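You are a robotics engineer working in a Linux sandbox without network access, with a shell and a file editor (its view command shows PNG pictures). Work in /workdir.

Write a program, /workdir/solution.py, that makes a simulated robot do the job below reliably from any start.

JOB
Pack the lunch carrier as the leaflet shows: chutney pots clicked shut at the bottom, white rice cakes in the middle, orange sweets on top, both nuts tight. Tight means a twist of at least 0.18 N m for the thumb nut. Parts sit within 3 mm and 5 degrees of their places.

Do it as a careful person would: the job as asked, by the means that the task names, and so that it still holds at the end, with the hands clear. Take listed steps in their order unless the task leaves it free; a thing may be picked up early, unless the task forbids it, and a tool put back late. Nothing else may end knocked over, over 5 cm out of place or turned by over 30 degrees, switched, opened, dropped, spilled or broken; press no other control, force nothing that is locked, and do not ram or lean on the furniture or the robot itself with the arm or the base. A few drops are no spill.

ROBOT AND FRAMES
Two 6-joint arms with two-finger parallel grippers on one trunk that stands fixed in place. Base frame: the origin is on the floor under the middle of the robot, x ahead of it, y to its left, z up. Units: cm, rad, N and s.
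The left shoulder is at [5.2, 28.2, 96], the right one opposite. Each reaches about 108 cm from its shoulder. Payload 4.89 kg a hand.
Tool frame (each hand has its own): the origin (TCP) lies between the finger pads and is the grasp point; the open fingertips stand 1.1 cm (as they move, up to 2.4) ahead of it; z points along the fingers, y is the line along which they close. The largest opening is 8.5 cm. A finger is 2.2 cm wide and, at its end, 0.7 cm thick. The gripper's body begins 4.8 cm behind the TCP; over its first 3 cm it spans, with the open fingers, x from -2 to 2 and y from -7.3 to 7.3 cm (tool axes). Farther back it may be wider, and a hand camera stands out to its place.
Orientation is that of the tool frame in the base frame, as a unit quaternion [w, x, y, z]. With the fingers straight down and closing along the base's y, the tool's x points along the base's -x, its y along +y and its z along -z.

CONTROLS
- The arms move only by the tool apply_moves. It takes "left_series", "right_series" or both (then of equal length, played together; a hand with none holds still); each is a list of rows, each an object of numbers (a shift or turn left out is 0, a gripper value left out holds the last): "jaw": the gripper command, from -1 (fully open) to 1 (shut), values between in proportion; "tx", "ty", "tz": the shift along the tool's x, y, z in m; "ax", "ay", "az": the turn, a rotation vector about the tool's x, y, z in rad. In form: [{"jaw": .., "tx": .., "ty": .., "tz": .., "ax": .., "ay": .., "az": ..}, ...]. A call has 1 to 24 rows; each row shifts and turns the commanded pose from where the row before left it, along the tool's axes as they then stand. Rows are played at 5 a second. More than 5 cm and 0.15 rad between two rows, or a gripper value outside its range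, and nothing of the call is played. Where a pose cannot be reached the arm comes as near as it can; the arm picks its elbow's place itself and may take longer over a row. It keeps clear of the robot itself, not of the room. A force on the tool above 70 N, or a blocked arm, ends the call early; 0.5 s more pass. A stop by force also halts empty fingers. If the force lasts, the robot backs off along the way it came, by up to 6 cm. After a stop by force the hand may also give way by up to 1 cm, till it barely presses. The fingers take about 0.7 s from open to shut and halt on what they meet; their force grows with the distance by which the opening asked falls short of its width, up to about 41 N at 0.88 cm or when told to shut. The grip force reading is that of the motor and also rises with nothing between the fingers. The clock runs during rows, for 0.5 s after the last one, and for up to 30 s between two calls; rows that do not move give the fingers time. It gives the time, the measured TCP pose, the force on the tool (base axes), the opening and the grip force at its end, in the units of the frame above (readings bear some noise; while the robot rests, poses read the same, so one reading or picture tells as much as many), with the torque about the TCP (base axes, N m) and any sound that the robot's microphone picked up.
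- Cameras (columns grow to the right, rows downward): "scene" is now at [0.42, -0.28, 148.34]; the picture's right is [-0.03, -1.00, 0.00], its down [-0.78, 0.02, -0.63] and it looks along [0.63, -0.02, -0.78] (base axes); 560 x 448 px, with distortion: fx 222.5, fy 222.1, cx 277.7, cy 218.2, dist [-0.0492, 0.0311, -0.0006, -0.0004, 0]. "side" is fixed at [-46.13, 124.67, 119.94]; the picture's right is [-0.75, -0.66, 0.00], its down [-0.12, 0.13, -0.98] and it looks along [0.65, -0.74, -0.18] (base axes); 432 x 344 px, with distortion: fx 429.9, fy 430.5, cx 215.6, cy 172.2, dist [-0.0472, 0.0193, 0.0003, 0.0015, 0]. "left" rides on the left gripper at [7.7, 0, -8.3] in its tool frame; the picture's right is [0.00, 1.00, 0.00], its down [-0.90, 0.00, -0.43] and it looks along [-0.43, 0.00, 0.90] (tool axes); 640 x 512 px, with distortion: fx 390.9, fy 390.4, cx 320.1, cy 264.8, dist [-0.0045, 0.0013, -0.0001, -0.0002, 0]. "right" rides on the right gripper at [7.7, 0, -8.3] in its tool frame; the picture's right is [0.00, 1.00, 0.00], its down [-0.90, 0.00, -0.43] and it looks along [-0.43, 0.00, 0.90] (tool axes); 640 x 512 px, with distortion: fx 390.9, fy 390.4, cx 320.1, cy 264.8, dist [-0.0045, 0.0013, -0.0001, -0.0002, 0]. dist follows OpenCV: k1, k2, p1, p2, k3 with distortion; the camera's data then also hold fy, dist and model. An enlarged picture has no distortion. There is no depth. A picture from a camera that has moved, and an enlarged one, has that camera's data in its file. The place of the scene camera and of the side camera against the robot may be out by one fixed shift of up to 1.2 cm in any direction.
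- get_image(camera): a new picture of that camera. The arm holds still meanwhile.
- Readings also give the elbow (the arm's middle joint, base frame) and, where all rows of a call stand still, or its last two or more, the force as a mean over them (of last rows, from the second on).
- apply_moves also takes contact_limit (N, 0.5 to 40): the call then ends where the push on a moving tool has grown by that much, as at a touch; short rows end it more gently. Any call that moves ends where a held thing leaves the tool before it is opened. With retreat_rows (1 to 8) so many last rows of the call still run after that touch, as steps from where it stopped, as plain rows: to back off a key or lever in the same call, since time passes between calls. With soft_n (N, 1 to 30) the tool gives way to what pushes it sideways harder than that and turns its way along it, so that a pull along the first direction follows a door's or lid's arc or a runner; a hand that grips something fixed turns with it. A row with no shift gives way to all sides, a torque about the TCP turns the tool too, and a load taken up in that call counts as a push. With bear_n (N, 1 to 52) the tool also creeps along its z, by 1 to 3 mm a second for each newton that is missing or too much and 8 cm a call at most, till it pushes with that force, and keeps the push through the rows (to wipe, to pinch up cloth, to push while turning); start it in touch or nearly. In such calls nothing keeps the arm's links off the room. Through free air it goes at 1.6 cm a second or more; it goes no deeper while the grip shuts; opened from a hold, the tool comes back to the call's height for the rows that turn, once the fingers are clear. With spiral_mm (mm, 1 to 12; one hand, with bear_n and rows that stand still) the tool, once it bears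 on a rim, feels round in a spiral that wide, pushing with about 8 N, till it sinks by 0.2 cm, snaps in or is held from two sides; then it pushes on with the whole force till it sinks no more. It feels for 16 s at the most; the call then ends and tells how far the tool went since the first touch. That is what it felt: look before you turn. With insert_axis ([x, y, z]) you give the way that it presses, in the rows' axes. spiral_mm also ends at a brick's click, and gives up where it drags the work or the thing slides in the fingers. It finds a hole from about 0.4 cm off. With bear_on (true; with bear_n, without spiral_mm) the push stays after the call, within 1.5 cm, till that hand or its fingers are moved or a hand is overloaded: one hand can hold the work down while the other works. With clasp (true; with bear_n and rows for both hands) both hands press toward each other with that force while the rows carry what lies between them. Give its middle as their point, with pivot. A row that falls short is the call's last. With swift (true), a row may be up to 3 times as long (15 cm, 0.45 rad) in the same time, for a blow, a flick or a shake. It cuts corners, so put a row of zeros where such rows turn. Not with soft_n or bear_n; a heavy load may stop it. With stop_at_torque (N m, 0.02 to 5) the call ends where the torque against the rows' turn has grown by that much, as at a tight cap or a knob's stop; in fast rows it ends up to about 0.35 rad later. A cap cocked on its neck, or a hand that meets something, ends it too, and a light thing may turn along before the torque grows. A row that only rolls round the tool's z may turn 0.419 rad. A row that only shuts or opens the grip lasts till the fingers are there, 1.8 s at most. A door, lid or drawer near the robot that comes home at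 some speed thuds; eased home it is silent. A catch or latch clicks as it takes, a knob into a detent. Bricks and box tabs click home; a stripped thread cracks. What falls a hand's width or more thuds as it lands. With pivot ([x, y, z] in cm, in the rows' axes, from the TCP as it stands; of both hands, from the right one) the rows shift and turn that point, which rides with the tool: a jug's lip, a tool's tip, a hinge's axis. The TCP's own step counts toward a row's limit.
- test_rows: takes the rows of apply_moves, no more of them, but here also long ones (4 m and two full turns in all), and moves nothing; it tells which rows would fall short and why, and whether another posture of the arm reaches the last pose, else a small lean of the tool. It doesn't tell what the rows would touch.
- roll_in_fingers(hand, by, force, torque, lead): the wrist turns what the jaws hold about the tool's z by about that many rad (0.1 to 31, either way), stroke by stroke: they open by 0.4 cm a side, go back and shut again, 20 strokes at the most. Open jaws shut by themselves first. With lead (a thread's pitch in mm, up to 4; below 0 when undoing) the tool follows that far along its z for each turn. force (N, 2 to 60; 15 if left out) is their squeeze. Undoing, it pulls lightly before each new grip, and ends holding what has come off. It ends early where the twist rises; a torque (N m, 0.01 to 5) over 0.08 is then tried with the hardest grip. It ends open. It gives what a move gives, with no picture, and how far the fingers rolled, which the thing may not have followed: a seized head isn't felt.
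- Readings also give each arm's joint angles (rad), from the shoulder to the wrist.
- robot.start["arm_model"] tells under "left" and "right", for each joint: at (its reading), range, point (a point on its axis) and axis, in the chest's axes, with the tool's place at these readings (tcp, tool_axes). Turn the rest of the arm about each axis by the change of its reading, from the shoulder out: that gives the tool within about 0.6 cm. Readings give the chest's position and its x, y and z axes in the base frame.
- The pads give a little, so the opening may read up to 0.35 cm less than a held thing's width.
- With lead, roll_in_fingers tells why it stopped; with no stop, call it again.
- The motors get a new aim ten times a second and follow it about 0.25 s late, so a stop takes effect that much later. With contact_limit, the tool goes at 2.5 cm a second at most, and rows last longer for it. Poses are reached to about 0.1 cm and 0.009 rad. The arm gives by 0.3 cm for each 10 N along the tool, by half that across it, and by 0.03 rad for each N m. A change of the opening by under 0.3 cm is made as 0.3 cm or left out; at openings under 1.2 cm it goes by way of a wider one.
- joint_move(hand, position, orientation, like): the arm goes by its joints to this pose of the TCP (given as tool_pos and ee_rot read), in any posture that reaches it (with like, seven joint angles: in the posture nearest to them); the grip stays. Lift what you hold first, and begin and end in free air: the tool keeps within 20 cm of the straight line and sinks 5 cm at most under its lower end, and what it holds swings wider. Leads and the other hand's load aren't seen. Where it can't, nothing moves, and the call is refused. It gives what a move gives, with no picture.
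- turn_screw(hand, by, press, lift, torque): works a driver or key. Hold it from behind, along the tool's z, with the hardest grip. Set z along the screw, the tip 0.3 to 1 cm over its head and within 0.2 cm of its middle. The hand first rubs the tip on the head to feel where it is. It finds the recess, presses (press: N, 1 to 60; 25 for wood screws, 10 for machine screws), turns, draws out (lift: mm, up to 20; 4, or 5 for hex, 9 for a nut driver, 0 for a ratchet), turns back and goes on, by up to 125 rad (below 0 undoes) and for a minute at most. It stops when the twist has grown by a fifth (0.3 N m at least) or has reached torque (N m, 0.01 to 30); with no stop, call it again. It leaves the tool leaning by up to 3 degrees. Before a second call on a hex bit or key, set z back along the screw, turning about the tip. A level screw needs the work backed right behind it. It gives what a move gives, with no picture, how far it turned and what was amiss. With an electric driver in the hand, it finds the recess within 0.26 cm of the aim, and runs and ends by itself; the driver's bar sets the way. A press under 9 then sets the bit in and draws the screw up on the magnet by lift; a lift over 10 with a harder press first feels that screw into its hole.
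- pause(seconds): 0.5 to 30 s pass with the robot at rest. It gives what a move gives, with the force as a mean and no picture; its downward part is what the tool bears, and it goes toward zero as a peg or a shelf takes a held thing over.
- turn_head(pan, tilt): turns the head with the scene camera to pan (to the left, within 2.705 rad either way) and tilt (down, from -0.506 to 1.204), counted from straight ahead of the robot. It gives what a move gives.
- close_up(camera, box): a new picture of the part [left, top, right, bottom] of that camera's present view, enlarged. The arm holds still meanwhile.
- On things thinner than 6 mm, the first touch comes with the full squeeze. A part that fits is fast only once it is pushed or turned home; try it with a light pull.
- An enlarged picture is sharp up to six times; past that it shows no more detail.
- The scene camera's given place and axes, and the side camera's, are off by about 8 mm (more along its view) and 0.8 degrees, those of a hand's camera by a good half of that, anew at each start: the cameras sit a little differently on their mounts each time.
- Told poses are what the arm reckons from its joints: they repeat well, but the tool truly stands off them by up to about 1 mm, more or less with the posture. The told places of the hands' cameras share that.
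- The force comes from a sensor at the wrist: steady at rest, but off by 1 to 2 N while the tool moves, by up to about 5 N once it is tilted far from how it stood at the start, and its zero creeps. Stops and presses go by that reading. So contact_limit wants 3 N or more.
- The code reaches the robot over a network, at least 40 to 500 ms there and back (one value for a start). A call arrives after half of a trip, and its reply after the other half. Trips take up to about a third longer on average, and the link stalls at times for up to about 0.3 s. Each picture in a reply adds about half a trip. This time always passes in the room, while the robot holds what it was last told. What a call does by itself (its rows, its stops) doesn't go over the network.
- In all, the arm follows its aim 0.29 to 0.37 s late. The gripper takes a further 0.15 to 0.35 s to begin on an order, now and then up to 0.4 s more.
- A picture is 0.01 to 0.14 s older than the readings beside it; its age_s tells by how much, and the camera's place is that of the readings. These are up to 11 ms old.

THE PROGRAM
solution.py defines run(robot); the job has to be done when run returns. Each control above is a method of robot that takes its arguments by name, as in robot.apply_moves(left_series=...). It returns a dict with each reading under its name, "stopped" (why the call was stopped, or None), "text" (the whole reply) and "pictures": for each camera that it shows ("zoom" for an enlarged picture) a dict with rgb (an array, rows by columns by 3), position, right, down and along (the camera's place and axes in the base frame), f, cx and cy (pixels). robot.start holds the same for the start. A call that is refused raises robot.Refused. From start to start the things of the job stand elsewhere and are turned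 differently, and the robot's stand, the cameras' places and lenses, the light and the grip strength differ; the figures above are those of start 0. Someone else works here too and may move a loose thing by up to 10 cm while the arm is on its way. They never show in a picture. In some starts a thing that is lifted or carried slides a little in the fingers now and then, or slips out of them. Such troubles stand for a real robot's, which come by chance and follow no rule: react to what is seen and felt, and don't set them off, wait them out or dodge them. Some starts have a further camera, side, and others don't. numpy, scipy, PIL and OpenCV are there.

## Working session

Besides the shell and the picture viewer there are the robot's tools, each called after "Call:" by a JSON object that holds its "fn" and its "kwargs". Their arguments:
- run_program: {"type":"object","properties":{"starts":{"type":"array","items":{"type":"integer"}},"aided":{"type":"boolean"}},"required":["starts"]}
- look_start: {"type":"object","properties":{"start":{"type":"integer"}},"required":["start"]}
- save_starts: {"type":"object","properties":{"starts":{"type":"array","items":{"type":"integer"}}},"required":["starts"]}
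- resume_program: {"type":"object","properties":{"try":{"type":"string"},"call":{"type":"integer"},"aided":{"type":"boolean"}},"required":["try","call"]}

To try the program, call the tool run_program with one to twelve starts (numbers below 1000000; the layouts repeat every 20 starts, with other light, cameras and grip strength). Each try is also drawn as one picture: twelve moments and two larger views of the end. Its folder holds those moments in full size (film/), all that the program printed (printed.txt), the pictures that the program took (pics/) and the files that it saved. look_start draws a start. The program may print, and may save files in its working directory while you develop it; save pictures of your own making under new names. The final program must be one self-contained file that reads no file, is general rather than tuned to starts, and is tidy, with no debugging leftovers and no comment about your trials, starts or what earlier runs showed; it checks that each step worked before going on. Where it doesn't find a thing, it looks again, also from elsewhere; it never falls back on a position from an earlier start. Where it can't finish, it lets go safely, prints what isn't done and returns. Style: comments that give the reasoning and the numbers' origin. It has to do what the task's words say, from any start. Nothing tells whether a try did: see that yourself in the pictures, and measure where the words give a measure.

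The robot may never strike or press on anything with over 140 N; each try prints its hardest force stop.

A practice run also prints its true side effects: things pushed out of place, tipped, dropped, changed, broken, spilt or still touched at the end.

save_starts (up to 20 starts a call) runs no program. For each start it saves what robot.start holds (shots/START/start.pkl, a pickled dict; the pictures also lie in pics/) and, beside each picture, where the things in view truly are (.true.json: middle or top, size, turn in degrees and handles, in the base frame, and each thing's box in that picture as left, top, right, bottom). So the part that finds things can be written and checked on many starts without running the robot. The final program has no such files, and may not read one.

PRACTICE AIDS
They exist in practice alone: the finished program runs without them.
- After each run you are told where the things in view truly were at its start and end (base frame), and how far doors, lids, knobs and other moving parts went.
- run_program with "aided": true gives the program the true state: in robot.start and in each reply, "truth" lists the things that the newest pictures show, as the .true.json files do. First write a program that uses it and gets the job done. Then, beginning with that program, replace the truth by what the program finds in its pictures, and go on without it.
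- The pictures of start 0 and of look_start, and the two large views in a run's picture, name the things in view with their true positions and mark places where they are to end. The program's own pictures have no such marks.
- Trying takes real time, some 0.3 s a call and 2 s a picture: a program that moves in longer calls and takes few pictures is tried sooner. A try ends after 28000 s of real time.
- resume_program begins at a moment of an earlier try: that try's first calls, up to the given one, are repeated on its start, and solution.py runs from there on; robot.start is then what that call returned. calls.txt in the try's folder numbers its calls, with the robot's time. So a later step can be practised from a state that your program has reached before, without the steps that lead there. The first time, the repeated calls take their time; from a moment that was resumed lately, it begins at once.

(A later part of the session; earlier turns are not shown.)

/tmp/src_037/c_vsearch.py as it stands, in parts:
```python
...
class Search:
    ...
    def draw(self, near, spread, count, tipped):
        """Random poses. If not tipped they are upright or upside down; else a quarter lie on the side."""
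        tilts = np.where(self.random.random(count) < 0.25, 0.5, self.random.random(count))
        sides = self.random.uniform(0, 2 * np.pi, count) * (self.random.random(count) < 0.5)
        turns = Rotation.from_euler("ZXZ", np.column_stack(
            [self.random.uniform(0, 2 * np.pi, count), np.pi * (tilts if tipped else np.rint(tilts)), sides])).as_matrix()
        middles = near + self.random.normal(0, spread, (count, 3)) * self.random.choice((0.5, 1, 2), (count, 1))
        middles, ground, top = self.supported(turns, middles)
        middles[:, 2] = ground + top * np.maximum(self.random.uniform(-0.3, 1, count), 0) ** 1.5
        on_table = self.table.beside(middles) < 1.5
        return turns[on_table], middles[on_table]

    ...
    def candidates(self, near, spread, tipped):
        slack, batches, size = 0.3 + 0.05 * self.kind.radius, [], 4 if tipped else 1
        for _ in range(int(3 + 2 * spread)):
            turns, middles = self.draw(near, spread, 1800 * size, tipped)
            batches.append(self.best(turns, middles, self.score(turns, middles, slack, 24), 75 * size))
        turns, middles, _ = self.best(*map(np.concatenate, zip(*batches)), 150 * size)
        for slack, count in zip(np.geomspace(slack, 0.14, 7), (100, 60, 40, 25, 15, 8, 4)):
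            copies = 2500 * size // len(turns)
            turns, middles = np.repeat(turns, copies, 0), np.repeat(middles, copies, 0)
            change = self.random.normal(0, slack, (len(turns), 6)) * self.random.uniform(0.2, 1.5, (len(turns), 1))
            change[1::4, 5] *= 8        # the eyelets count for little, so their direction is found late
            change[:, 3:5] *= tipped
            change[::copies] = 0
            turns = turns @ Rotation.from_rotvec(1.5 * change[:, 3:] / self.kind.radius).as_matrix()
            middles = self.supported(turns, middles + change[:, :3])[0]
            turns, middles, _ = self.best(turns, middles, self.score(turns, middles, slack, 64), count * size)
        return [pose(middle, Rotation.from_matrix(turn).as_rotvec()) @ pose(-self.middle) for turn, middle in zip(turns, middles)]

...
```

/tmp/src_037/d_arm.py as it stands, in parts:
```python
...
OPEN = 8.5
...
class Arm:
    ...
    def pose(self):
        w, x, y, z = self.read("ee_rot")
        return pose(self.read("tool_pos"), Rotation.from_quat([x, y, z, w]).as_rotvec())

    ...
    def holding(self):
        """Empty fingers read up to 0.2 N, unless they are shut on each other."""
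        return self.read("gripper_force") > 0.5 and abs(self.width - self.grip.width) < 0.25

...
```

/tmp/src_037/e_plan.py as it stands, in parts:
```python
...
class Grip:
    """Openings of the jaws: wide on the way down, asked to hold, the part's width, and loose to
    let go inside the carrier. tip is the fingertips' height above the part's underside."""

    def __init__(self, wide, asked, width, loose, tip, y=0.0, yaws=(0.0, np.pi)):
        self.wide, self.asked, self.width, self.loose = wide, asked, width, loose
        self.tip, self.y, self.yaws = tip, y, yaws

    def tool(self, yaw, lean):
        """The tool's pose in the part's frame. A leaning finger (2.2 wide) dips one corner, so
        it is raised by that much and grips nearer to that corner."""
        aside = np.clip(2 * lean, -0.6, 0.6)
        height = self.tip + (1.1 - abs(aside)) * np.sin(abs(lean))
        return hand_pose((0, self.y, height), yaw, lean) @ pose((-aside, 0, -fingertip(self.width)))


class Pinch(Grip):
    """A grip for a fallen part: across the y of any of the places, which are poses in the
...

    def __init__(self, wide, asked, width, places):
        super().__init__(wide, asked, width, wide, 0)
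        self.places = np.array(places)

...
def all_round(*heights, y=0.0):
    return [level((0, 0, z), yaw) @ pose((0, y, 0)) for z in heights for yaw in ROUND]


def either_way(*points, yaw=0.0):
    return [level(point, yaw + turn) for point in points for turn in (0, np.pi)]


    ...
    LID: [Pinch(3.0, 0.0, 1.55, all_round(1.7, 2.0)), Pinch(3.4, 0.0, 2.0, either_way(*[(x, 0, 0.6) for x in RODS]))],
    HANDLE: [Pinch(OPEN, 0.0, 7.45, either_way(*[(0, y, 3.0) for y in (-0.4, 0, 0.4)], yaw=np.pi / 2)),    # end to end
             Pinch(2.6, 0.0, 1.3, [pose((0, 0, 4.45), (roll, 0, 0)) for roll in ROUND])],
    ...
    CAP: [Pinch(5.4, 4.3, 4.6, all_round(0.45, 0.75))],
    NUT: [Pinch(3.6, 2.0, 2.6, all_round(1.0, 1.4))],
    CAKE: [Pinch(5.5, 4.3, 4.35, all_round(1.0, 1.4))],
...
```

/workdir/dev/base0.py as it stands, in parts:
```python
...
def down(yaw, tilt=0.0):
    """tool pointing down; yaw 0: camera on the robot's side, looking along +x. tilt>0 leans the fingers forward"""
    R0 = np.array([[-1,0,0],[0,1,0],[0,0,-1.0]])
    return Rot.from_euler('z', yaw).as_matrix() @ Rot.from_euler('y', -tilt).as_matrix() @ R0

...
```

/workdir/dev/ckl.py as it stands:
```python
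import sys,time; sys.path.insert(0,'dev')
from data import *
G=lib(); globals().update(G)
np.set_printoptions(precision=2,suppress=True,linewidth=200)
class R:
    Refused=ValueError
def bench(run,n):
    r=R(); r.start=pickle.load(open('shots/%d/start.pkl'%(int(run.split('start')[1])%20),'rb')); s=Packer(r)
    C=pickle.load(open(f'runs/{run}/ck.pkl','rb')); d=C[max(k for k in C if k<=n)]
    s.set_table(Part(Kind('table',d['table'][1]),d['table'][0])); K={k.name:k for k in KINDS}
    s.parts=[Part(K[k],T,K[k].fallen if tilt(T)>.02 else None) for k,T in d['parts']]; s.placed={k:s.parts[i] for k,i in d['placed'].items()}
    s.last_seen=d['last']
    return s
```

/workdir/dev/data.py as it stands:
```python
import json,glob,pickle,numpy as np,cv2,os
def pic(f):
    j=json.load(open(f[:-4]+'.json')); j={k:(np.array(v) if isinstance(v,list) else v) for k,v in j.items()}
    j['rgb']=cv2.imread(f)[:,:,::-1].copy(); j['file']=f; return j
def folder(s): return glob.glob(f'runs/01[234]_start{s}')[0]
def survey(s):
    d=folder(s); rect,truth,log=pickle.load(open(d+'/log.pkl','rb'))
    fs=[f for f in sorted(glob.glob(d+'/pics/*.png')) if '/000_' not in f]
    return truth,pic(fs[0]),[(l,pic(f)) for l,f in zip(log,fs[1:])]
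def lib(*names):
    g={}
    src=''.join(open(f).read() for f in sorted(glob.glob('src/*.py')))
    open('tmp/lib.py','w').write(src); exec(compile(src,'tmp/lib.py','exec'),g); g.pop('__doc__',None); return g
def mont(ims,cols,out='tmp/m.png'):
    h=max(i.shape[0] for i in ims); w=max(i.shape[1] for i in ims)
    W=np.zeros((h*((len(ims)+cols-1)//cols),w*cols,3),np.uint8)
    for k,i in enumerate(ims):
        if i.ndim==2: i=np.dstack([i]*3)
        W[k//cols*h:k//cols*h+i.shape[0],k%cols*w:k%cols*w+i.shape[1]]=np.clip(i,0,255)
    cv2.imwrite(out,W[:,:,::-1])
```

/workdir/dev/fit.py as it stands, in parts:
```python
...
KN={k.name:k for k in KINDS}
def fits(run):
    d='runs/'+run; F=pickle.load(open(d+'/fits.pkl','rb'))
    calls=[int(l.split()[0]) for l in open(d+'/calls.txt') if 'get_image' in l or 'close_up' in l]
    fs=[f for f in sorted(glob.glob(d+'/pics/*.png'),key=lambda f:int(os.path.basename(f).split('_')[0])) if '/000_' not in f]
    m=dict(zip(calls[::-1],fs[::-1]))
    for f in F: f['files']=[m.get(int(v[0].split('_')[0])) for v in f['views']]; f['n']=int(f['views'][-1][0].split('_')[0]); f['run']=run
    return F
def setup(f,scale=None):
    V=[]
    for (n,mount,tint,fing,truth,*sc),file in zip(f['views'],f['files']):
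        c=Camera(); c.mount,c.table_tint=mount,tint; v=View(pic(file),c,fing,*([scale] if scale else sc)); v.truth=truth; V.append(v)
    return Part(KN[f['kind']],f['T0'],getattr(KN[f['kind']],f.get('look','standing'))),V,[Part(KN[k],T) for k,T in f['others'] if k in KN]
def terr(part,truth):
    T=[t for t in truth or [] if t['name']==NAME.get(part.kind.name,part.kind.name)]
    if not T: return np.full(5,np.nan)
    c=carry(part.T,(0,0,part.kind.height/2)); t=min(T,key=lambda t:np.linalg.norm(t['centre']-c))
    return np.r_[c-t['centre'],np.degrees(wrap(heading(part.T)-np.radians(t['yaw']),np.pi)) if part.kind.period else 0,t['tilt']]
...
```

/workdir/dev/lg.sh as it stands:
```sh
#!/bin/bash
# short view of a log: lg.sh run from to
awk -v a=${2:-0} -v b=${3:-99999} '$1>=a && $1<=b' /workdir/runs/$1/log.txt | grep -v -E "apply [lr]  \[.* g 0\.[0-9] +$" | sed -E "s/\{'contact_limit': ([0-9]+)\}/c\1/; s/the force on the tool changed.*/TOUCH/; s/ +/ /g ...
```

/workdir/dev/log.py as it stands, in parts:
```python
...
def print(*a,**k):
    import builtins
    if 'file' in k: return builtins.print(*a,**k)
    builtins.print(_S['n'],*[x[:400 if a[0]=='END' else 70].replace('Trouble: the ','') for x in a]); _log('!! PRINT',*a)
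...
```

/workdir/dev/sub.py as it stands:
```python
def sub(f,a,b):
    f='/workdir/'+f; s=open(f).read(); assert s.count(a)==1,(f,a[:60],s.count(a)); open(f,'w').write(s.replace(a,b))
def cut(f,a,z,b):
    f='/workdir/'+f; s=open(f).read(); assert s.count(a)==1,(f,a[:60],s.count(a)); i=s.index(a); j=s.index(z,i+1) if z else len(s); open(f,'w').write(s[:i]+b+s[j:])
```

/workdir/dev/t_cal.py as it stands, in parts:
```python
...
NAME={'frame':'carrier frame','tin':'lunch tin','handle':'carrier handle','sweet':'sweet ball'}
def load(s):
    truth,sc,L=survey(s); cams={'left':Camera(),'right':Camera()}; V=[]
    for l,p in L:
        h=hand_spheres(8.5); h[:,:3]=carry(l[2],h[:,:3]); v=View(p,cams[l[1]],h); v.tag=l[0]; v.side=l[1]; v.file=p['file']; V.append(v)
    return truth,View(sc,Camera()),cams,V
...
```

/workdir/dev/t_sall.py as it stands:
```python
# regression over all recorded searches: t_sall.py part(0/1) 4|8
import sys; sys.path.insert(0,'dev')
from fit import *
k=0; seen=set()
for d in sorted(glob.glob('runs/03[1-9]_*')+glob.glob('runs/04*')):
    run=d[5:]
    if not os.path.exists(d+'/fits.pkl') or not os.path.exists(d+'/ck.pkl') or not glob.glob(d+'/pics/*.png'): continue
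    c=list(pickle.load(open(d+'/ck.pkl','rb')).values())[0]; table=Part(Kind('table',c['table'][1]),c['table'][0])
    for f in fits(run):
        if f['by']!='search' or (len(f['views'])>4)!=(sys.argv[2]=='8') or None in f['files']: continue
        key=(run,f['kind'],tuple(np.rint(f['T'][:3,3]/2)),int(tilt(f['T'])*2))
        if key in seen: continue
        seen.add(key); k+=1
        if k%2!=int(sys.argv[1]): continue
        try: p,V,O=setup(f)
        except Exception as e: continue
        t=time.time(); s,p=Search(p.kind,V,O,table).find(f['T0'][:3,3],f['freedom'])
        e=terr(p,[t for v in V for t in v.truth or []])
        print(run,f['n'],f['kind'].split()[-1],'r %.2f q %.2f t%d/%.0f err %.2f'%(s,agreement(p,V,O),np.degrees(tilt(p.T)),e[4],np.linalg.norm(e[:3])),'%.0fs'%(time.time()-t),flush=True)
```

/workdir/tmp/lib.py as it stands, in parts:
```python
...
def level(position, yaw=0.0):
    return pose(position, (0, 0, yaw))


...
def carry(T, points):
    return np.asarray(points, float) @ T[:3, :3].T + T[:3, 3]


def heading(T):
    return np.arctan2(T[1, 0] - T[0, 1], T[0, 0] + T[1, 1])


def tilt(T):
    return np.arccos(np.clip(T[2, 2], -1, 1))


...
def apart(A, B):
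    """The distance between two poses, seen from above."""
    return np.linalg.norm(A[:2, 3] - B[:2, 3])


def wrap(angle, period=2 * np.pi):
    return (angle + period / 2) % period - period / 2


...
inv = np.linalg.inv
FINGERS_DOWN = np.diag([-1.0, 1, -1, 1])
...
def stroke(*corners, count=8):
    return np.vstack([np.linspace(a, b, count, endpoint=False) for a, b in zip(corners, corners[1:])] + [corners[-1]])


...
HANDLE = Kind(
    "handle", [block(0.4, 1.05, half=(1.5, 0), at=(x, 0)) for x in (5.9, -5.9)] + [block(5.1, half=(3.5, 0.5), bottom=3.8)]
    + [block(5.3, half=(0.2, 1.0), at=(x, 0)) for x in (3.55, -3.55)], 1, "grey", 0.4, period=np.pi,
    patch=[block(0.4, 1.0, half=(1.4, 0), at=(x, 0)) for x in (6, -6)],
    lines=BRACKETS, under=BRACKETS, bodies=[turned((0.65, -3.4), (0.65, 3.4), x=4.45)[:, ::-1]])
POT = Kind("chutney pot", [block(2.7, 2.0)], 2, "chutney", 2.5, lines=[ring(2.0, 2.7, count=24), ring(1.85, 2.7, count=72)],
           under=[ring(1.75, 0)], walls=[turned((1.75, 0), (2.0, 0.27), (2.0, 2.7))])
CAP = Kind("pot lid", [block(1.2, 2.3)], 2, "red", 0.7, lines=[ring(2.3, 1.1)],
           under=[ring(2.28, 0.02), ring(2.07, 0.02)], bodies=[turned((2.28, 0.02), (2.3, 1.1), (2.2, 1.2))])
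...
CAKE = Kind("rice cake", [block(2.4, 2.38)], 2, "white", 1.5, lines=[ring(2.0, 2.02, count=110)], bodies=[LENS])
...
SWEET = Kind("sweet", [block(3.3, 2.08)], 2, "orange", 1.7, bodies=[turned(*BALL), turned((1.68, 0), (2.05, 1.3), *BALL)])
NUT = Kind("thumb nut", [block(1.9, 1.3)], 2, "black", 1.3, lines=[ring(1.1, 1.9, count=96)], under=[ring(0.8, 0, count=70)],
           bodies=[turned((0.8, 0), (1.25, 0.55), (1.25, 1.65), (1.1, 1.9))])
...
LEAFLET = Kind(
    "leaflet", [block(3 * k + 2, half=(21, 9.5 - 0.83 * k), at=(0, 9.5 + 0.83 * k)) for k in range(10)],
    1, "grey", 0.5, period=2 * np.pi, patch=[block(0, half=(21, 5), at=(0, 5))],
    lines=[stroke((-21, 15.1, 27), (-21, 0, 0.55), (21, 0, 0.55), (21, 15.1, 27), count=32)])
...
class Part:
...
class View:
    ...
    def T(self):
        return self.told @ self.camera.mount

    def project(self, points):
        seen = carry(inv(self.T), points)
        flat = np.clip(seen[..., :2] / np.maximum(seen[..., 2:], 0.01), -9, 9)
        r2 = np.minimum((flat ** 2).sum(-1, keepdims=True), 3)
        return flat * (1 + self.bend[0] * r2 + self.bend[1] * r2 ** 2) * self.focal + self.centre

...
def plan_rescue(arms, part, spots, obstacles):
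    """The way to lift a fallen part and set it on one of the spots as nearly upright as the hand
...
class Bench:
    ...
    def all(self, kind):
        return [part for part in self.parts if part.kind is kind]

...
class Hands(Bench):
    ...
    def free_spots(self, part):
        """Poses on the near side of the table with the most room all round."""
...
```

```bash
cd /workdir && cat > /tmp/e.py <<'E'
import sys; sys.path.insert(0,'dev')
from sub import *
v='src/c_vsearch.py'
sub(v,'''        """Random poses. If not tipped they are upright or upside down; else a quarter lie on the side."""
        tilts = np.where(self.random.random(count) < 0.25, 0.5, self.random.random(count))
''','''        """Random poses. If not tipped they are upright, on the side or upside down."""
        tilts = self.random.random(count) if tipped else self.random.choice((0, 0.5, 1), count)
''')
sub(v,"np.pi * (tilts if tipped else np.rint(tilts)), sides]","np.pi * tilts, sides]")
sub(v,"[], 4 if tipped else 1","[], 4 if tipped else 2")
sub(v,'''            change[:, 3:5] *= tipped
            change[::copies] = 0
''','''            if not tipped:              # then it turns only about its own axis and about the vertical
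                change[:, 3:] = change[:, 3:4] * turns[:, 2] * (change[:, 4:5] > 0) + change[:, 5:] * (0, 0, 1) * (change[:, 4:5] < 0)
            change[::copies] = 0
''')
e='src/e_plan.py'
sub(e,'''    NUT: [Pinch(3.6, 2.0, 2.6, all_round(1.0, 1.4))],''','''    NUT: [Pinch(3.6, 2.0, 2.6, all_round(1.0, 1.4)),
          Pinch(3.0, 1.3, 1.9, [pose((0, 0, 0.95), (roll, 0, 0)) for roll in (np.pi / 2, -np.pi / 2)])],   # end to end''')
sub(e,'''    HANDLE: [Pinch(OPEN, 0.0, 7.45, either_way(*[(0, y, 3.0) for y in (-0.4, 0, 0.4)], yaw=np.pi / 2)),    # end to end''',
'''    # End to end, the fingers stop at 7.4 on the handle's posts, or at 8.2 on the ends of its bar.
    HANDLE: [Pinch(OPEN, 0.0, 7.8, either_way(*[(0, y, 3.0) for y in (-0.4, 0, 0.4)], yaw=np.pi / 2), spread=0.6),''')
sub(e,'''    def __init__(self, wide, asked, width, places):
        super().__init__(wide, asked, width, wide, 0)
''','''    def __init__(self, wide, asked, width, places, **options):
        super().__init__(wide, asked, width, wide, 0, **options)
''')
sub(e,'''    """Openings of the jaws: wide on the way down, asked to hold, the part's width, and loose to
    let go inside the carrier. tip is the fingertips' height above the part's underside."""

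    def __init__(self, wide, asked, width, loose, tip, y=0.0, yaws=(0.0, np.pi)):
        self.wide, self.asked, self.width, self.loose = wide, asked, width, loose
''','''    """Openings of the jaws: wide on the way down, asked to hold, the part's width (give or take spread),
    and loose to let go inside the carrier. tip is the fingertips' height above the part's underside."""

    def __init__(self, wide, asked, width, loose, tip, y=0.0, yaws=(0.0, np.pi), spread=0.25):
        self.wide, self.asked, self.width, self.spread, self.loose = wide, asked, width, spread, loose
''')
sub('src/d_arm.py','abs(self.width - self.grip.width) < 0.25','abs(self.width - self.grip.width) < self.grip.spread')
E
python3 /tmp/e.py
export OMP_NUM_THREADS=1 OPENBLAS_NUM_THREADS=1; python3 dev/t_sall.py 0 4 > tmp/s_new0.txt 2>&1 & python3 dev/t_sall.py 1 4 > tmp/s_new1.txt 2>&1; wait; paste <(cat tmp/s_old?.txt | sed 's/_start/_/') <(cat tmp/s_new?.txt | cut -d' ' -f4-)
```

```text
031_1 149 pot r 1.72 q 0.96 t0/0 err 0.07 9s	r 1.68 q 0.95 t0/0 err 0.07 10s
031_1 742 nut r 0.82 q 0.78 t0/0 err 0.07 9s	r 0.82 q 0.78 t0/0 err 0.07 10s
031_11 789 lid r 0.32 q 0.80 t52/53 err 0.08 10s	r 0.32 q 0.79 t52/53 err 0.08 12s
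031_2 530 nut r 0.01 q 0.13 t39/90 err 19.03 12s	r 0.01 q 0.11 t26/90 err 19.04 12s
031_2 614 nut r 0.86 q 0.81 t0/0 err 0.09 9s	r 0.84 q 0.80 t0/0 err 0.09 11s
031_4 592 nut r 0.63 q 0.75 t89/90 err 0.10 9s	r 0.63 q 0.75 t89/90 err 0.10 12s
031_4 649 nut r 0.76 q 0.81 t89/90 err 0.10 9s	r 0.78 q 0.82 t89/90 err 0.10 11s
031_7 136 pot r 1.03 q 0.79 t0/0 err 0.08 8s	r 1.02 q 0.78 t0/0 err 0.08 10s
037_16 75 tin r 1.77 q 0.92 t0/0 err 0.06 9s	r 1.77 q 0.92 t0/0 err 0.06 12s
037_17 592 nut r 0.39 q 0.63 t91/90 err 0.16 9s	r 0.40 q 0.64 t91/90 err 0.16 12s
037_17 643 nut r 0.18 q 0.42 t13/90 err 0.40 9s	r 0.25 q 0.51 t90/90 err 0.18 14s
037_17 794 nut r 0.03 q 0.30 t177/0 err 7.60 10s	r 0.05 q 0.34 t93/0 err 6.80 14s
037_18 509 lid r 0.76 q 0.95 t0/0 err 0.07 9s	r 0.76 q 0.95 t0/0 err 0.07 13s
037_25 94 handle r 0.02 q 0.23 t100/0 err 18.05 10s	r 0.02 q 0.26 t78/0 err 18.50 14s
037_25 594 nut r 0.72 q 0.75 t1/0 err 0.06 9s	r 0.75 q 0.75 t1/0 err 0.06 14s
031_1 109 pot r 1.62 q 0.93 t0/0 err 0.09 9s	r 1.65 q 0.94 t0/0 err 0.09 9s
031_1 644 nut r 0.47 q 0.73 t90/90 err 0.08 12s	r 0.46 q 0.72 t90/90 err 0.09 11s
031_11 759 lid r 0.01 q 0.21 t102/53 err 25.52 10s	r 0.04 q 0.34 t54/53 err 26.06 13s
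031_11 815 lid r 0.77 q 0.95 t0/0 err 0.12 10s	r 0.76 q 0.95 t0/0 err 0.12 10s
031_2 588 nut r 0.53 q 0.77 t89/90 err 0.02 13s	r 0.55 q 0.78 t89/90 err 0.02 13s
031_4 284 tin r 1.49 q 0.86 t0/0 err 0.10 10s	r 1.49 q 0.86 t0/0 err 0.10 11s
031_4 620 nut r 0.66 q 0.72 t0/0 err 0.09 8s	r 0.64 q 0.71 t0/0 err 0.09 11s
031_4 705 nut r 0.77 q 0.82 t89/90 err 0.09 10s	r 0.75 q 0.81 t89/90 err 0.10 11s
037_15 384 sweet r 1.28 q 0.98 t2/0 err 0.08 8s	r 1.29 q 0.98 t2/0 err 0.08 12s
037_17 564 nut r 0.06 q 0.34 t92/0 err 8.02 12s	r 0.06 q 0.31 t94/0 err 8.29 13s
037_17 617 nut r 0.04 q 0.31 t79/0 err 8.17 10s	r 0.05 q 0.36 t88/0 err 6.65 15s
037_17 732 nut r 0.14 q 0.36 t65/90 err 0.46 9s	r 0.31 q 0.57 t90/90 err 0.19 13s
037_18 190 lid r 1.28 q 0.95 t0/0 err 0.08 8s	r 1.29 q 0.95 t0/0 err 0.08 10s
037_19 132 pot r 1.14 q 0.80 t0/0 err 0.07 8s	r 1.13 q 0.79 t0/0 err 0.08 11s
037_25 105 handle r 0.53 q 0.89 t0/0 err 0.04 11s	r 0.52 q 0.89 t0/0 err 0.04 12s
037_28 133 pot r 0.93 q 0.74 t1/0 err 0.07 8s	r 0.98 q 0.76 t0/0 err 0.06 11s
```

```bash
cd /workdir && cat > /tmp/e.py <<'E'
import sys; sys.path.insert(0,'dev')
from sub import *
v='src/c_vsearch.py'
cut(v,'''            if not tipped:              # then''','            change[::copies] = 0','''            if not tipped:              # then it turns only about the vertical or about its own axis
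                change[:, 3:] = change[:, 5:] * np.where(change[:, 4:5] > 0, turns[:, 2], (0, 0, 1))
''')
sub(v,"self.random.choice((0.5, 1, 2), (count, 1))","self.random.choice((0.3, 0.6, 1, 2), (count, 1))")
E
python3 /tmp/e.py
cat > /tmp/t.py <<'E'
import sys; sys.path.insert(0,'dev')
from ckl import *
s=bench('037_start17',680); p=[p for p in s.loose if tilt(p.T)>.1][0]
r=plan_rescue(s.arms,p,s.free_spots(p),s.obstacles); print(r[0],r[1] and (r[1].side,r[2].width,[np.degrees(tilt(T@r[3]@FINGERS_DOWN)) for T in (p.T,r[4])],r[4][:3,3],np.degrees(tilt(r[4]))))
L=s.all(LEAFLET)[0]; print(carry(inv(L.T),p.middle),(inv(L.T)@p.T)[:3,2])
E
export OMP_NUM_THREADS=1 OPENBLAS_NUM_THREADS=1; python3 /tmp/t.py;  python3 dev/t_sall.py 0 8 > tmp/s_new0.txt 2>&1 & python3 dev/t_sall.py 1 8 > tmp/s_new1.txt 2>&1; wait; cat tmp/s_new?.txt | sed 's/_start/_/' | sort
```

```text
inf None
[-21.88   8.14   1.25] [ 0.4  -0.92 -0.  ]
031_1 634 nut r 0.33 q 0.82 t89/90 err 0.09 38s
031_11 748 lid r 0.22 q 0.81 t52/53 err 0.15 36s
031_11 778 lid r 0.23 q 0.77 t53/53 err 0.14 41s
031_2 518 nut r 0.23 q 0.72 t90/90 err 0.11 35s
031_2 577 nut r 0.24 q 0.75 t89/90 err 0.07 38s
037_17 554 nut r 0.09 q 0.68 t88/90 err 0.28 29s
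037_17 580 nut r 0.16 q 0.63 t91/90 err 0.11 24s
037_17 607 nut r 0.13 q 0.65 t89/90 err 0.16 24s
037_17 633 nut r 0.13 q 0.76 t88/90 err 0.27 24s
037_17 695 nut r 0.09 q 0.61 t92/90 err 0.31 25s
037_25 85 handle r 0.28 q 0.81 t0/0 err 0.06 30s
```

```bash
cd /workdir && cat > /tmp/t.py <<'E'
import sys; sys.path.insert(0,'dev')
from fit import *
F=[f for f in fits('037_start17') if f['by']=='search']
ims=[]
f=[f for f in F if f['n']==769][0]; p,V,O=setup(f); L=[o for o in O if o.kind is LEAFLET][0]
for v in (V[0],V[2]):
    im=np.uint8(255*(v.rgb/255)**.7)
    for line in (stroke((-21,15.1,27),(-21,0,.55),(21,0,.55),count=60),stroke((-21,0,0),(-21,19,0),(-21,19,27),count=38)):
        for x in v.project(carry(L.T,line)):
            if np.abs(x).max()<2000: cv2.circle(im,np.int32(x).tolist(),1,(0,255,0),-1)
    ims.append(im)
mont(ims,2)
E
OMP_NUM_THREADS=1 python3 /tmp/t.py
```

```text
(no output)
```

View /workdir/tmp/m.png

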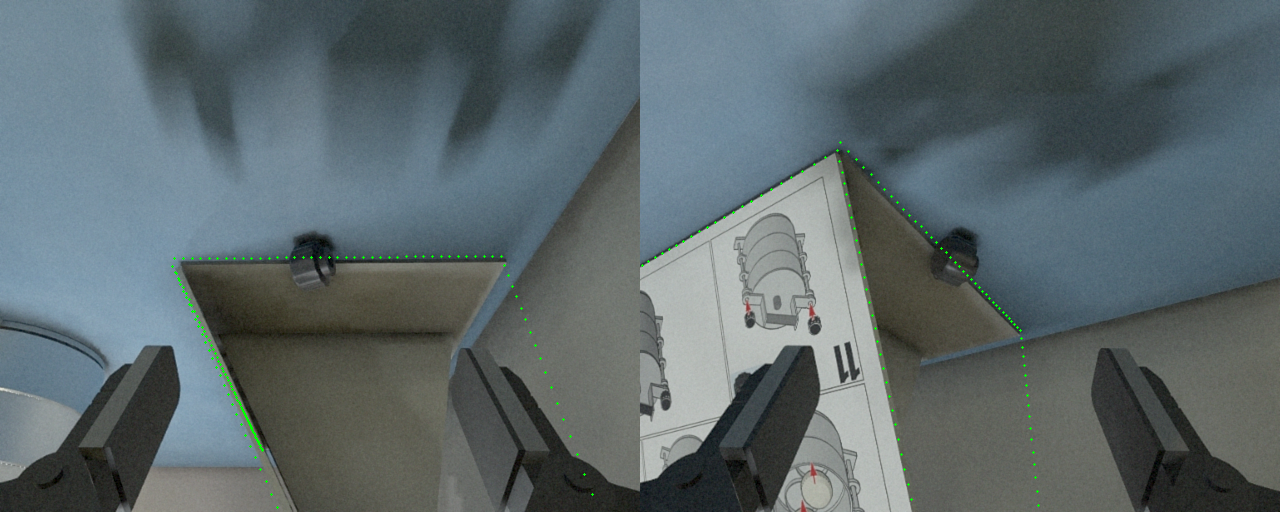

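```bash
cd /workdir && cat dev/offs.py; cat > dev/acc.py <<'E'
# contents: own estimate at the end (vs tin, vs frame) and last truth seen (vs tin, vs frame), mm
import sys; sys.path.insert(0,'dev')
from data import *
G=lib(); globals().update(G)
N={'frame':'carrier frame','tin':'lunch tin','handle':'carrier handle','sweet':'sweet ball'}
for d in sys.argv[1:]:
    C=pickle.load(open(d+'/ck.pkl','rb')); out=[]
    for steps,nxt in (((1,4,5),6),((6,7,8),9),((9,10,11),12)):
        c=[c for n,c in sorted(C.items()) if all(s in c['placed'] for s in steps) and nxt not in c['placed']]
        if not c: continue
        c=c[-1]; P={k:c['parts'][i][1] for k,i in c['placed'].items()}; t=inv(P[0])@P[steps[0]]
        s='T%+.1f%+.1f/%+.1f'%(*(10*t[:2,3]),np.degrees(wrap(heading(t),np.pi)))
        for k in steps[1:]:
            a=(inv(P[0])@P[k])[:2,3]; w=min((carry(t,(0,y,0))[:2] for y in(3,-3)),key=lambda w:np.linalg.norm(w-a))
            s+=' (%+.1f%+.1f)'%tuple(10*(a-w))
        out.append(s)
    print(d[-2:],' | '.join(out))
E
python3 dev/acc.py runs/037_*; python3 dev/offs.py runs/037_*
```

```text
# true offsets (mm, in the tin's frame) of the contents over time, and the measured ones
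import sys; sys.path.insert(0,'dev')
from fit import *
for run in sys.argv[1:]:
    H={}
    for f in pickle.load(open(run+'/fits.pkl','rb')):
        tr=f['views'][-1][4] or []
        for t in tr:
            if t['name'] in('chutney pot','rice cake','sweet ball'):
                for u in tr:
                    if u['name']=='lunch tin' and abs(u['centre'][2]-t['centre'][2]-.4)<.4 and np.hypot(*np.subtract(u['centre'],t['centre'])[:2])<5:
                        T=level(u['centre'],np.radians(u['yaw'])); c=carry(inv(T),t['centre'])[:2]; s=np.sign(c[1]); e=10*(c*s-(0,3)); h=H.setdefault((t['name'].split()[-1],s),[])
                        if not h or np.linalg.norm(h[-1][1]-e)>1.3: h.append([f['views'][-1][0][:5],e,None])
                        if f['by']=='confirm' and NAME.get(f['kind'],f['kind'])==t['name'] and np.hypot(*(f['T'][:2,3]-t['centre'][:2]))<1 and h[-1][2] is None:
                            Tt=max([T for k,T in f['others'] if k=='tin'],key=lambda T:T[2,3]); c=carry(inv(Tt),f['T'][:3,3])[:2]; h[-1][2]=10*(c*np.sign(c[1])-(0,3))
    F=lambda e:'%.0f,%.0f'%tuple(np.rint(e)+0) if e is not None else ''
    print(run[14:],'; '.join(k[0]+' '+' '.join('%s%s(%s)'%(n[-1] if i==0 else n+':',F(e),F(m)) for i,(n,e,m) in enumerate(h)) for k,h in H.items()))
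12 T-0.2+0.3/-0.1 (-1.4+0.1) (+0.6+1.1) | T-1.1-0.5/+0.1 (+0.4-0.4) (+0.0+1.1) | T+0.1-0.8/+0.0 (+0.7+0.5) (-0.0+1.0)
13 T+0.1-1.1/+0.1 (+0.6+0.6) (-0.3+0.9) | T-0.1-1.2/-0.1 (-0.4+0.0) (+1.6-0.8) | T-0.1+0.6/-0.4 (-0.6+0.1) (-0.2+0.7)
14 T+0.6+0.4/+0.1 (+1.1+0.8) (-0.8+1.0) | T+0.6-0.2/+0.2 (-1.5+0.6) (-0.9+0.9) | T+0.2-0.5/+0.2 (-0.4+0.2) (-0.7+1.1)
15 T-0.1+1.0/-0.2 (+0.1+0.2) (-0.2-0.3) | T+0.5-0.4/-0.2 (-0.0+0.2) (-0.3+1.2) | T+0.7-0.3/-0.2 (-0.4+0.1) (-0.6-0.5)
16 T-0.3+1.2/+0.1 (+0.7+0.6) (+1.9+0.0) | T-0.0+0.6/+0.0 (-0.1-0.1) (-0.4-0.2) | T+0.7+0.5/+0.5 (-0.3-0.7) (+0.4+0.1)
17 T+0.4-0.1/-0.1 (-0.5+1.9) (-1.2-0.3) | T+0.4+0.3/+0.3 (-0.3-0.3) (-0.2+1.0) | T-0.3-0.1/+0.1 (-0.3+0.5) (-0.6+0.7)
18 T+0.2+0.1/-0.1 (-0.9+1.1) (-0.6+0.7) | T+0.2+1.0/+0.1 (-0.0-1.2) (+0.7+0.1) | T-0.0+0.1/-0.6 (+0.3+0.5) (-0.3-0.9)
19 T-0.0-0.5/+0.2 (-0.5+1.0) (-0.1+1.2) | T-0.3-0.4/+0.1 (-1.5+0.2) (-0.3+0.6) | T-0.6-0.4/-0.1 (+0.3+0.9) (-0.4+1.9)
20 T+0.8+0.9/+0.0 (+0.4+1.2) (+0.5+1.1) | T+1.1+0.4/-0.5 (-0.5+0.9) (+0.6+0.5) | T+0.3+0.6/-0.1 (+0.3+1.1) (+0.2+0.7)
25 T+0.1-0.5/-0.2 (-1.0+1.6) (-0.1+1.4) | T+0.0+0.5/+0.1 (+0.5-1.1) (+0.0+0.7) | T+0.1+1.1/+0.1 (+0.7+0.1) (-0.4-0.8)
28 T+0.1-0.2/+0.2 (-0.1+1.4) (+0.1+1.4) | T-0.2+0.3/+0.1 (-0.1+0.7) (-0.2+1.4) | T+1.0-0.5/+0.2 (+0.5-0.8) (-0.4-0.5)
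29 T-0.3+0.7/+0.4 (-1.8+0.7) (-0.9+1.2) | T+0.5-0.5/+0.3 (-0.9+0.4) (-0.7+1.0) | T+0.5-0.7/+0.7 (-0.6-0.0) (+0.5+1.4)
12 pot r-1,1(-1,0) 157_r:-3,1() 523_l:-1,0() 566_l:-2,1(); pot r0,-1(0,0); cake r0,-1(0,0) 566_l:1,0(); cake r0,-1(0,-1) 548_l:0,-2(); ball r1,1(1,0); ball r-1,-1(0,-1) 566_l:1,-1()
13 pot r1,1(1,0) 151_l:1,2() 503_l:0,1() 517_l:2,1(); pot r1,-1(0,-1) 200_r:0,-2(); cake r-1,0(0,0) 544_l:0,1() 570_l:0,-1(); cake r-1,0(-2,1); ball r-1,0(0,0); ball r0,-3(0,-2) 416_r:0,-1(0,-1)
14 pot r0,-1(1,-1) 169_l:1,0(); pot r0,1(0,0) 169_l:0,0(0,0) 199_r:0,-2(); cake r-2,1(-1,1) 490_l:-1,1() 531_l:-2,1(); cake r0,-1(1,-1); ball r0,0(0,0); ball r0,-1(1,-1) 531_l:0,-2()
15 pot r0,0(0,0); pot r1,0(0,0); cake r0,0(0,0); cake r0,-1(0,-1); ball r0,0(0,0); ball r0,0(1,0)
16 pot r0,0(0,0) 592_l:1,1(); pot r-1,0(-1,-1) 236_r:-3,0() 528_l:-1,0() 571_l:-3,0(); cake r-1,0(0,0) 528_l:0,0() 592_l:0,-1() 599_l:-1,0(); cake r1,1(0,0) 557_l:-1,0() 571_l:1,0(); ball r0,-1(0,-1); ball r-1,0(0,0)
17 pot r-1,0(0,0) 154_r:-1,1(); pot r1,-2(0,-2) 164_r:-1,-2(0,-2) 230_r:0,0() 526_r:1,1(); cake r-1,0(0,0); cake r1,0(0,-1); ball r0,0(0,1); ball r1,0(1,-1)
18 pot r-1,-1(0,0) 220_r:-1,1(); pot r1,-2(1,-2) 153_r:0,0(0,-1) 640_l:0,-1() 654_l:1,0(); cake r0,-1(0,-1); cake r-1,1(-1,0) 676_l:0,-1(); ball r0,1(0,0) 610_r:0,-1() 640_l:0,1(); ball r0,1(0,1)
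19 pot r-1,0(0,0) 190_r:-1,1() 200_r:1,1() 534_l:-1,1() 560_l:1,1() 595_l:-1,1(); pot r0,0(0,0) 560_l:0,-1() 595_l:0,0(); cake r-1,0(-2,0); cake r1,0(0,-1) 560_l:0,-1() 574_l:0,0(); ball r1,1(0,1) 574_l:1,0(); ball r0,-1(0,-2)
20 pot r0,0(0,0) 192_r:0,2(); pot r0,-1(-1,-1); cake r-1,0(0,1) 516_l:-1,2() 530_l:-1,0(); cake r-1,0(-1,0); ball r1,1(0,1); ball r0,-1(0,-1) 530_l:-1,-2()
25 pot r-1,0(-1,0) 187_r:-2,1() 541_l:-1,0() 679_l:-2,0() 688_l:-1,1(); pot r1,-1(0,-1) 225_r:1,-2() 541_l:-1,-1(); cake r0,0(0,-1); cake r0,0(0,-1) 658_l:-1,-1(); ball r1,0(1,0) 623_l:1,-1() 679_l:0,0(); ball r-1,0(0,1)
28 pot r0,0(0,0) 192_r:-1,2() 238_r:-1,0(); pot r0,-2(0,-1) 229_r:0,-1(0,-2) 283_r:0,-2() 302_r:2,-2() 319_r:0,-2(); cake r0,1(0,1); cake r0,-2(0,-1); ball r0,-1(1,-1); ball r0,1(0,1) 684_l:0,0()
29 pot r-2,0(-1,0) 231_r:-2,1() 612_l:-1,-1() 637_r:-3,0(); pot r1,0(1,-1) 165_r:1,-1(1,-1) 221_r:2,-1() 258_r:0,-2() 286_r:0,-1(); cake r-2,0(-1,0); cake r1,0(1,-1); ball r-1,0(-1,0); ball r0,-1(-1,-1)
```

```bash
cd /workdir && cat dev/bias.py | head -30; W=150 dev/lg.sh 037_start29 100 165 | grep -v -E "plan|placed" | head -60
```

```text
# mean errors in the camera's level frame (x: towards the camera side)
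import sys,collections; sys.path.insert(0,'dev')
from fit import *
R=collections.defaultdict(list)
for run in sys.argv[1:]:
    F=fits(run[5:]); held=None
    for f in F:
        if len(f['views'])>1 or f['q']<.6 or (f['by']=='check_hold' and f['freedom'][2]): continue
        j=json.load(open(f['files'][0][:-4]+'.json')); y=np.array(j['right']); x=np.cross(y,(0,0,-1))
        e=terr(Part(KN[f['kind']],f['T']),f['views'][0][4])
        if f['by']=='check_hold': held=(f['n'],f['kind'])
        if np.linalg.norm(e[:3])<.5: R[f['kind'],f['by'][:6]+('+'+held[1] if held and f['n']==held[0]+1 else '')].append((e[:3]@x,e[:3]@y,e[2]))
for k,v in sorted(R.items()): v=np.array(v); print(*k,len(v),v.mean(0),v.std(0)[:2])
102 fit reach chutney pot q 1.00 c 0.67 moved [-0.14 0.03 0] err [0.02 -0.12 -0.06]
106 r c5 [75.14 -21.55 77.59] F [-0.2 0.2 -0.1] w 5.45 g 0.0 
107 r [75.15 -21.55 77.6] F [0.0 0.8 0.1] w 3.95 g 18.3 
108 fit check_hold chutney pot q 1.00 c 0.04 moved [-0.03 0.02 0] err [0.01 -0.08 -0.16]
108 fit check_hold chutney pot q 1.00 c 0.03 moved [0.02 0.03 -0.07] err [0.05 -0.12 -0.23]
111 fit check_hold chutney pot q 0.91 c 0.94 moved [0.02 0 0] err [0.02 -0.07 -0.12]
111 fit check_hold chutney pot q 0.93 c 0.94 moved [0.07 0.01 -0.07] err [0.06 -0.04 -0.2]
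112 fit follow_carrier tin q 0.83 moved [0.01 0.14 -0.08] err [0.03 -0.05 -0.19] yaw 0.3
116 r c4 [68.42 -6.81 79.25] F [-0.3 0.5 -0.3] w 3.95 g 18.2 
117 fit check_hold chutney pot q 0.94 c 0.92 moved [-0.02 0 0] err [0.05 -0.04 -0.11]
117 fit check_hold chutney pot q 0.94 c 0.92 moved [0.03 0 -0.07] err [0.09 -0.01 -0.18]
121 r c4 [68.46 -6.84 78.65] F [-0.3 0.0 -0.8] w 3.95 g 17.7 
122 r c3 [68.47 -6.83 78.19] F [-0.4 -0.1 0.9] w 3.95 g 18.1 
127 fit follow_carrier tin q 0.84 moved [0.03 -0.1 0.11] err [-0.03 -0.13 0] yaw 0.3
127 fit confirm chutney pot q 0.81 c 0.00 moved [-0.1 0.13 0] err [0.06 -0.04 -0.06]
127 fit confirm chutney pot q 0.74 c 0.93 moved [-0.02 0.03 0] err [0.07 -0.14 -0.06]
127 fit inspect frame q 0.61 moved [-0.02 -0.03 0] [0 0 0.4] err [-0.03 -0.15 -0.11] yaw 0.3
127 PUT 4
130 fit reach pot lid q 1.00 c 1.00 moved [0.03 -0.02 0] err [0 -0.12 -0.11]
134 r c5 [85.11 -11.02 76.42] F [-0.4 0.3 -0.1] w 5.85 g 0.1 
135 r [85.12 -11.02 76.44] F [-0.3 0.6 -0.1] w 4.6 g 19.0 
136 fit check_hold pot lid q 0.92 c 1.00 moved [-0.04 0.03 0] err [0.01 -0.16 -0.11]
136 fit check_hold pot lid q 0.91 c 1.00 moved [-0.09 0.03 0.09] err [-0.02 -0.12 -0.03]
140 fit check_hold pot lid q 0.93 c 1.00 moved [-0.04 -0.02 0] err [0.04 -0.16 -0.18]
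140 fit check_hold pot lid q 0.91 c 1.00 moved [-0.03 -0.02 -0.01] err [0.04 -0.16 -0.2]
141 fit follow_carrier tin q 0.91 moved [-0.01 0.09 -0.07] err [0.04 -0.07 -0.18] yaw 0.3
141 fit put chutney pot q 0.93 c 0.27 moved [-0.01 -0.07 0] err [0.07 -0.11 -0.06]
145 r c4 [73.0 -3.06 80.92] F [-0.4 0.2 0.4] w 4.6 g 18.6 
146 fit check_hold pot lid q 0.90 c 1.00 moved [0 0.01 0] err [0.02 -0.09 -0.13]
146 fit check_hold pot lid q 0.89 c 1.00 moved [0 0.02 0] err [0.02 -0.09 -0.13]
150 r c4 [73.02 -3.07 79.83] F [0.1 0.0 0.4] w 4.6 g 18.0 
151 r c3 [73.03 -3.05 79.34] F [-0.5 0.4 2.8] w 4.6 g 18.5 
156 fit follow_carrier tin q 0.77 moved [-0.02 -0.11 0.14] err [-0.06 -0.12 0.02] yaw 0.3
156 fit confirm pot lid q 1.00 c 0.00 moved [0.11 -0.25 0] err [-4.7 -4.07 -0.11]
156 fit confirm pot lid q 0.85 c 1.00 moved [0 0.16 0] err [0.1 -0.06 -0.11]
156 fit confirm chutney pot q 0.83 c 0.00 moved [0.01 -0.01 0] err [0.03 -0.04 -0.06]
156 fit inspect frame q 0.68 moved [0.01 0.02 0] [0 0 -0.3] err [-0.04 -0.13 -0.11] yaw 0.1
156 PRESS_SHUT pot lid
157 r [71.24 -4.23 99.97] F [0.2 0.4 -0.8] w 0.0 g 24.8 
161 r c25 [73.19 -3.02 80.42] F [-1.4 0.2 3.5] w 0.0 g 23.0 snap TOUCH
165 fit follow_carrier tin q 0.84 moved [-0.01 0.03 0.12] [0 0 -0.1] err [-0.03 -0.09 0] yaw 0.3
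165 fit confirm pot lid q 0.85 c 1.00 moved [-0.01 -0.07 0] err [0.06 -0.18 -0.01]
165 fit confirm chutney pot q 0.81 c 0.00 moved [0 -0.01 0] err [-0.06 -0.12 -0.06]
165 fit inspect frame q 0.67 moved [0 -0.02 0] err [-0.03 -0.12 -0.11] yaw 0.0
165 PUT 5
```

```bash
cd /workdir && python3 dev/bias.py runs/037_* runs/031_* 2>&1 | grep -E "^(tin|chut|pot|rice|sweet|frame)"; cat > dev/land.py <<'E'
# where contents truly land relative to their base, in the placing hand's level frame (x: towards the camera side), mm
import sys,collections; sys.path.insert(0,'dev')
from fit import *
R=collections.defaultdict(list)
def tr(truth,name,p):
    T=[t for t in truth if t['name']==NAME.get(name,name)]
    if not T: return None
    t=min(T,key=lambda t:np.linalg.norm(t['centre']-p)); return level(t['centre'],np.radians(t['yaw'])) if np.linalg.norm(t['centre']-p)<5 else None
for run in sys.argv[1:]:
    F=fits(run[5:]); held=None
    for f in F:
        if f['by']=='check_hold' and not f['freedom'][2]: held=f
        if f['by']=='confirm' and held and f['kind']==held['kind'] and KN[f['kind']] in(POT,CAP,CAKE,SWEET) and apart(f['T'],held['T'])<.6 and f['q']>.6:
            j=json.load(open(held['files'][0][:-4]+'.json')); y=np.array(j['right']); x=np.cross(y,(0,0,-1)); truth=f['views'][0][4]; k=KN[f['kind']]
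            c=Part(k,f['T']).middle; bn='chutney pot' if k is CAP else 'tin'
            def off(T,B):
                if T is None or B is None: return (np.nan,np.nan)
                e=min((T[:3,3]-carry(B,(0,w,0)) for w in((0,) if k is CAP else (3,-3))),key=np.linalg.norm); e[2]=0; return 10*e@x,10*e@y
            B=min([T for n,T in f['others'] if n==bn],key=lambda T:np.linalg.norm(T[:3,3]-f['T'][:3,3]))
            if k is CAP: B=min([T for n,T in held['others'] if n==bn],key=lambda T:apart(T,f['T']))
            ht=held['views'][0][4] or []
            R[f['kind']].append((*off(f['T'],B),*off(tr(truth or [],f['kind'],c),tr(truth or [],bn,c)),*off(tr(ht,f['kind'],c),tr(ht,bn,c)))); held=None
for k,v in sorted(R.items()): v=np.array(v); print(k,len(v),'est,true,true when held',np.nanmean(v,0),'sd',np.nanstd(v,0))
E
python3 dev/land.py runs/037_* runs/031_*
```

```text
chutney pot check_ 124 [-0.01  0.    0.  ] [0.07 0.06]
chutney pot confir 112 [-0.01 -0.    0.04] [0.07 0.06]
chutney pot put+pot lid 45 [-0.01 -0.01  0.04] [0.05 0.06]
chutney pot reach 43 [-0.02  0.01  0.04] [0.05 0.06]
frame follow 1 [-0.05 -0.06 -0.03] [0. 0.]
frame follow+tin 20 [-0.01 -0.02 -0.01] [0.06 0.06]
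frame inspec 306 [-0.02  0.01 -0.01] [0.07 0.06]
frame put 2 [-0.04  0.   -0.  ] [0.   0.01]
frame put+carrier lid 10 [-0.04 -0.04 -0.01] [0.05 0.07]
frame put+thumb nut 21 [ 0.02 -0.04 -0.01] [0.06 0.07]
frame put+tin 36 [-0.01 -0.02 -0.01] [0.06 0.06]
pot lid check_ 162 [ 0.04 -0.01 -0.01] [0.06 0.06]
pot lid confir 145 [-0.02 -0.    0.05] [0.07 0.07]
pot lid inspec 19 [-0.01  0.    0.1 ] [0.09 0.04]
pot lid reach 55 [ 0.01  0.   -0.  ] [0.05 0.06]
rice cake check_ 116 [-0.01 -0.01 -0.04] [0.06 0.06]
rice cake confir 62 [-0.01  0.   -0.01] [0.08 0.06]
rice cake reach 41 [-0.05 -0.   -0.01] [0.05 0.06]
sweet check_ 124 [-0.01 -0.   -0.  ] [0.06 0.06]
sweet confir 83 [-0.07  0.02  0.04] [0.1  0.06]
sweet inspec 10 [-0.18  0.01  0.05] [0.05 0.02]
sweet reach 42 [-0.01 -0.02  0.04] [0.05 0.06]
tin check_ 178 [-0.03 -0.02 -0.  ] [0.05 0.05]
tin confir 60 [-0.   -0.01  0.01] [0.06 0.05]
tin follow 240 [-0.02  0.01  0.01] [0.07 0.06]
tin follow+carrier lid 18 [-0.05  0.   -0.03] [0.04 0.06]
tin follow+chutney pot 41 [-0.04  0.01 -0.05] [0.05 0.06]
tin follow+pot lid 54 [-0.04  0.   -0.06] [0.04 0.06]
tin follow+rice cake 40 [-0.03 -0.   -0.04] [0.04 0.05]
tin follow+sweet 41 [-0.06  0.   -0.04] [0.03 0.06]
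tin follow+tin 38 [-0.01 -0.02 -0.02] [0.06 0.05]
tin reach 60 [-0.02 -0.02 -0.03] [0.05 0.05]
chutney pot 41 est,true,true when held [-0.31  0.08 -0.28  0.18 -0.22  0.14] sd [0.65 0.53 0.72 0.66 0.67 0.57]
pot lid 54 est,true,true when held [-0.51  0.31  0.04 -0.01 -0.36  0.18] sd [0.89 0.59 0.28 0.35 0.65 0.48]
rice cake 41 est,true,true when held [-0.37  0.21 -0.2   0.22 -0.34  0.08] sd [0.65 0.56 0.71 0.71 0.82 0.62]
sweet 41 est,true,true when held [-0.16  0.13 -0.28 -0.02 -0.53  0.05] sd [0.75 0.4  0.81 0.58 0.67 0.54]
```

```bash
cd /workdir && cat > /tmp/t.py <<'E'
import sys; sys.path.insert(0,'dev')
from fit import *
for run in sorted(glob.glob('runs/037_*')+glob.glob('runs/031_*')):
    o=[]
    for f in fits(run[5:]):
        if f['kind']=='sweet' and f['by'] in('confirm','inspect') and f['q']>.6:
            j=json.load(open(f['files'][0][:-4]+'.json')); y=np.array(j['right']); x=np.cross(y,(0,0,-1))
            e=terr(Part(SWEET,f['T']),f['views'][0][4]); o.append('%d:%.2f'%(f['n'],e[:3]@x))
    print(run[5:],*o)
E
python3 /tmp/t.py
```

```text
031_start1 457:-0.07 506:-0.03 506:-0.06
031_start10 421:-0.03 448:-0.00 448:-0.06
031_start11 376:-0.20 403:-0.26 403:-0.20 465:-0.21 465:-0.27 465:-0.22 507:-0.21 507:-0.26 507:-0.21 548:-0.19 548:-0.27 548:-0.20 591:-0.19 591:-0.26 591:-0.20 633:-0.19 633:-0.25 633:-0.20 675:-0.22 675:-0.29 675:-0.22 717:-0.20 717:-0.26 717:-0.20 750:-0.18 750:-0.26 750:-0.18 780:-0.20 780:-0.27 780:-0.20
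031_start2 364:-0.06 392:0.01 392:-0.06
031_start3 354:-0.01 380:-0.09 380:0.01
031_start4 431:0.04 458:0.04 458:0.04
031_start6 368:0.04 396:-0.06 396:0.00
031_start7 481:-0.00 509:0.04 509:0.01
037_start12 372:-0.02 400:-0.04 400:-0.02
037_start13 364:-0.04 390:-0.00 390:-0.03 416:-0.07 416:-0.03
037_start14 378:-0.09 406:-0.08 406:-0.10
037_start15 350:0.05 386:-0.01 413:-0.04 413:-0.01
037_start16 400:-0.04 428:0.00 428:-0.03
037_start17 398:-0.09 426:-0.12 426:-0.08
037_start18 441:0.00 469:-0.00 469:-0.03 511:-0.03 511:-0.01 511:-0.04
037_start19 406:0.08 434:-0.04 434:0.07
037_start20 356:-0.01 384:0.01 384:-0.01
037_start25 430:0.02 458:-0.01 458:-0.01
037_start28 487:0.01 515:-0.04 515:0.02
037_start29 453:0.01 481:-0.02 481:0.04
```

```bash
cd /workdir && S=340 C=3 python3 dev/cr.py 031_start11:403:sweet 031_start11:403:tin 037_start17:426:sweet; W=150 dev/lg.sh 031_start11 403 403 | head -6
```

```text
403 fit follow_carrier tin q 0.97 moved [-0.01 -0.01 0.02] err [-0.03 0.15 0.02] yaw -0.4
403 fit confirm sweet q 0.84 c 1.00 moved [-0.02 -0.02 0] err [-0.1 0.26 0.05]
403 fit confirm sweet q 0.90 c 1.00 moved [0 0 0] err [-0.01 0.2 0.05]
403 fit inspect frame q 0.76 moved [0.01 0.01 0] [0 0 -0.1] err [-0.07 0.2 0] yaw 0.3
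403 placed 0 1 2 3 4 5 6 7 8 9 10 11
403 PUT 12
```

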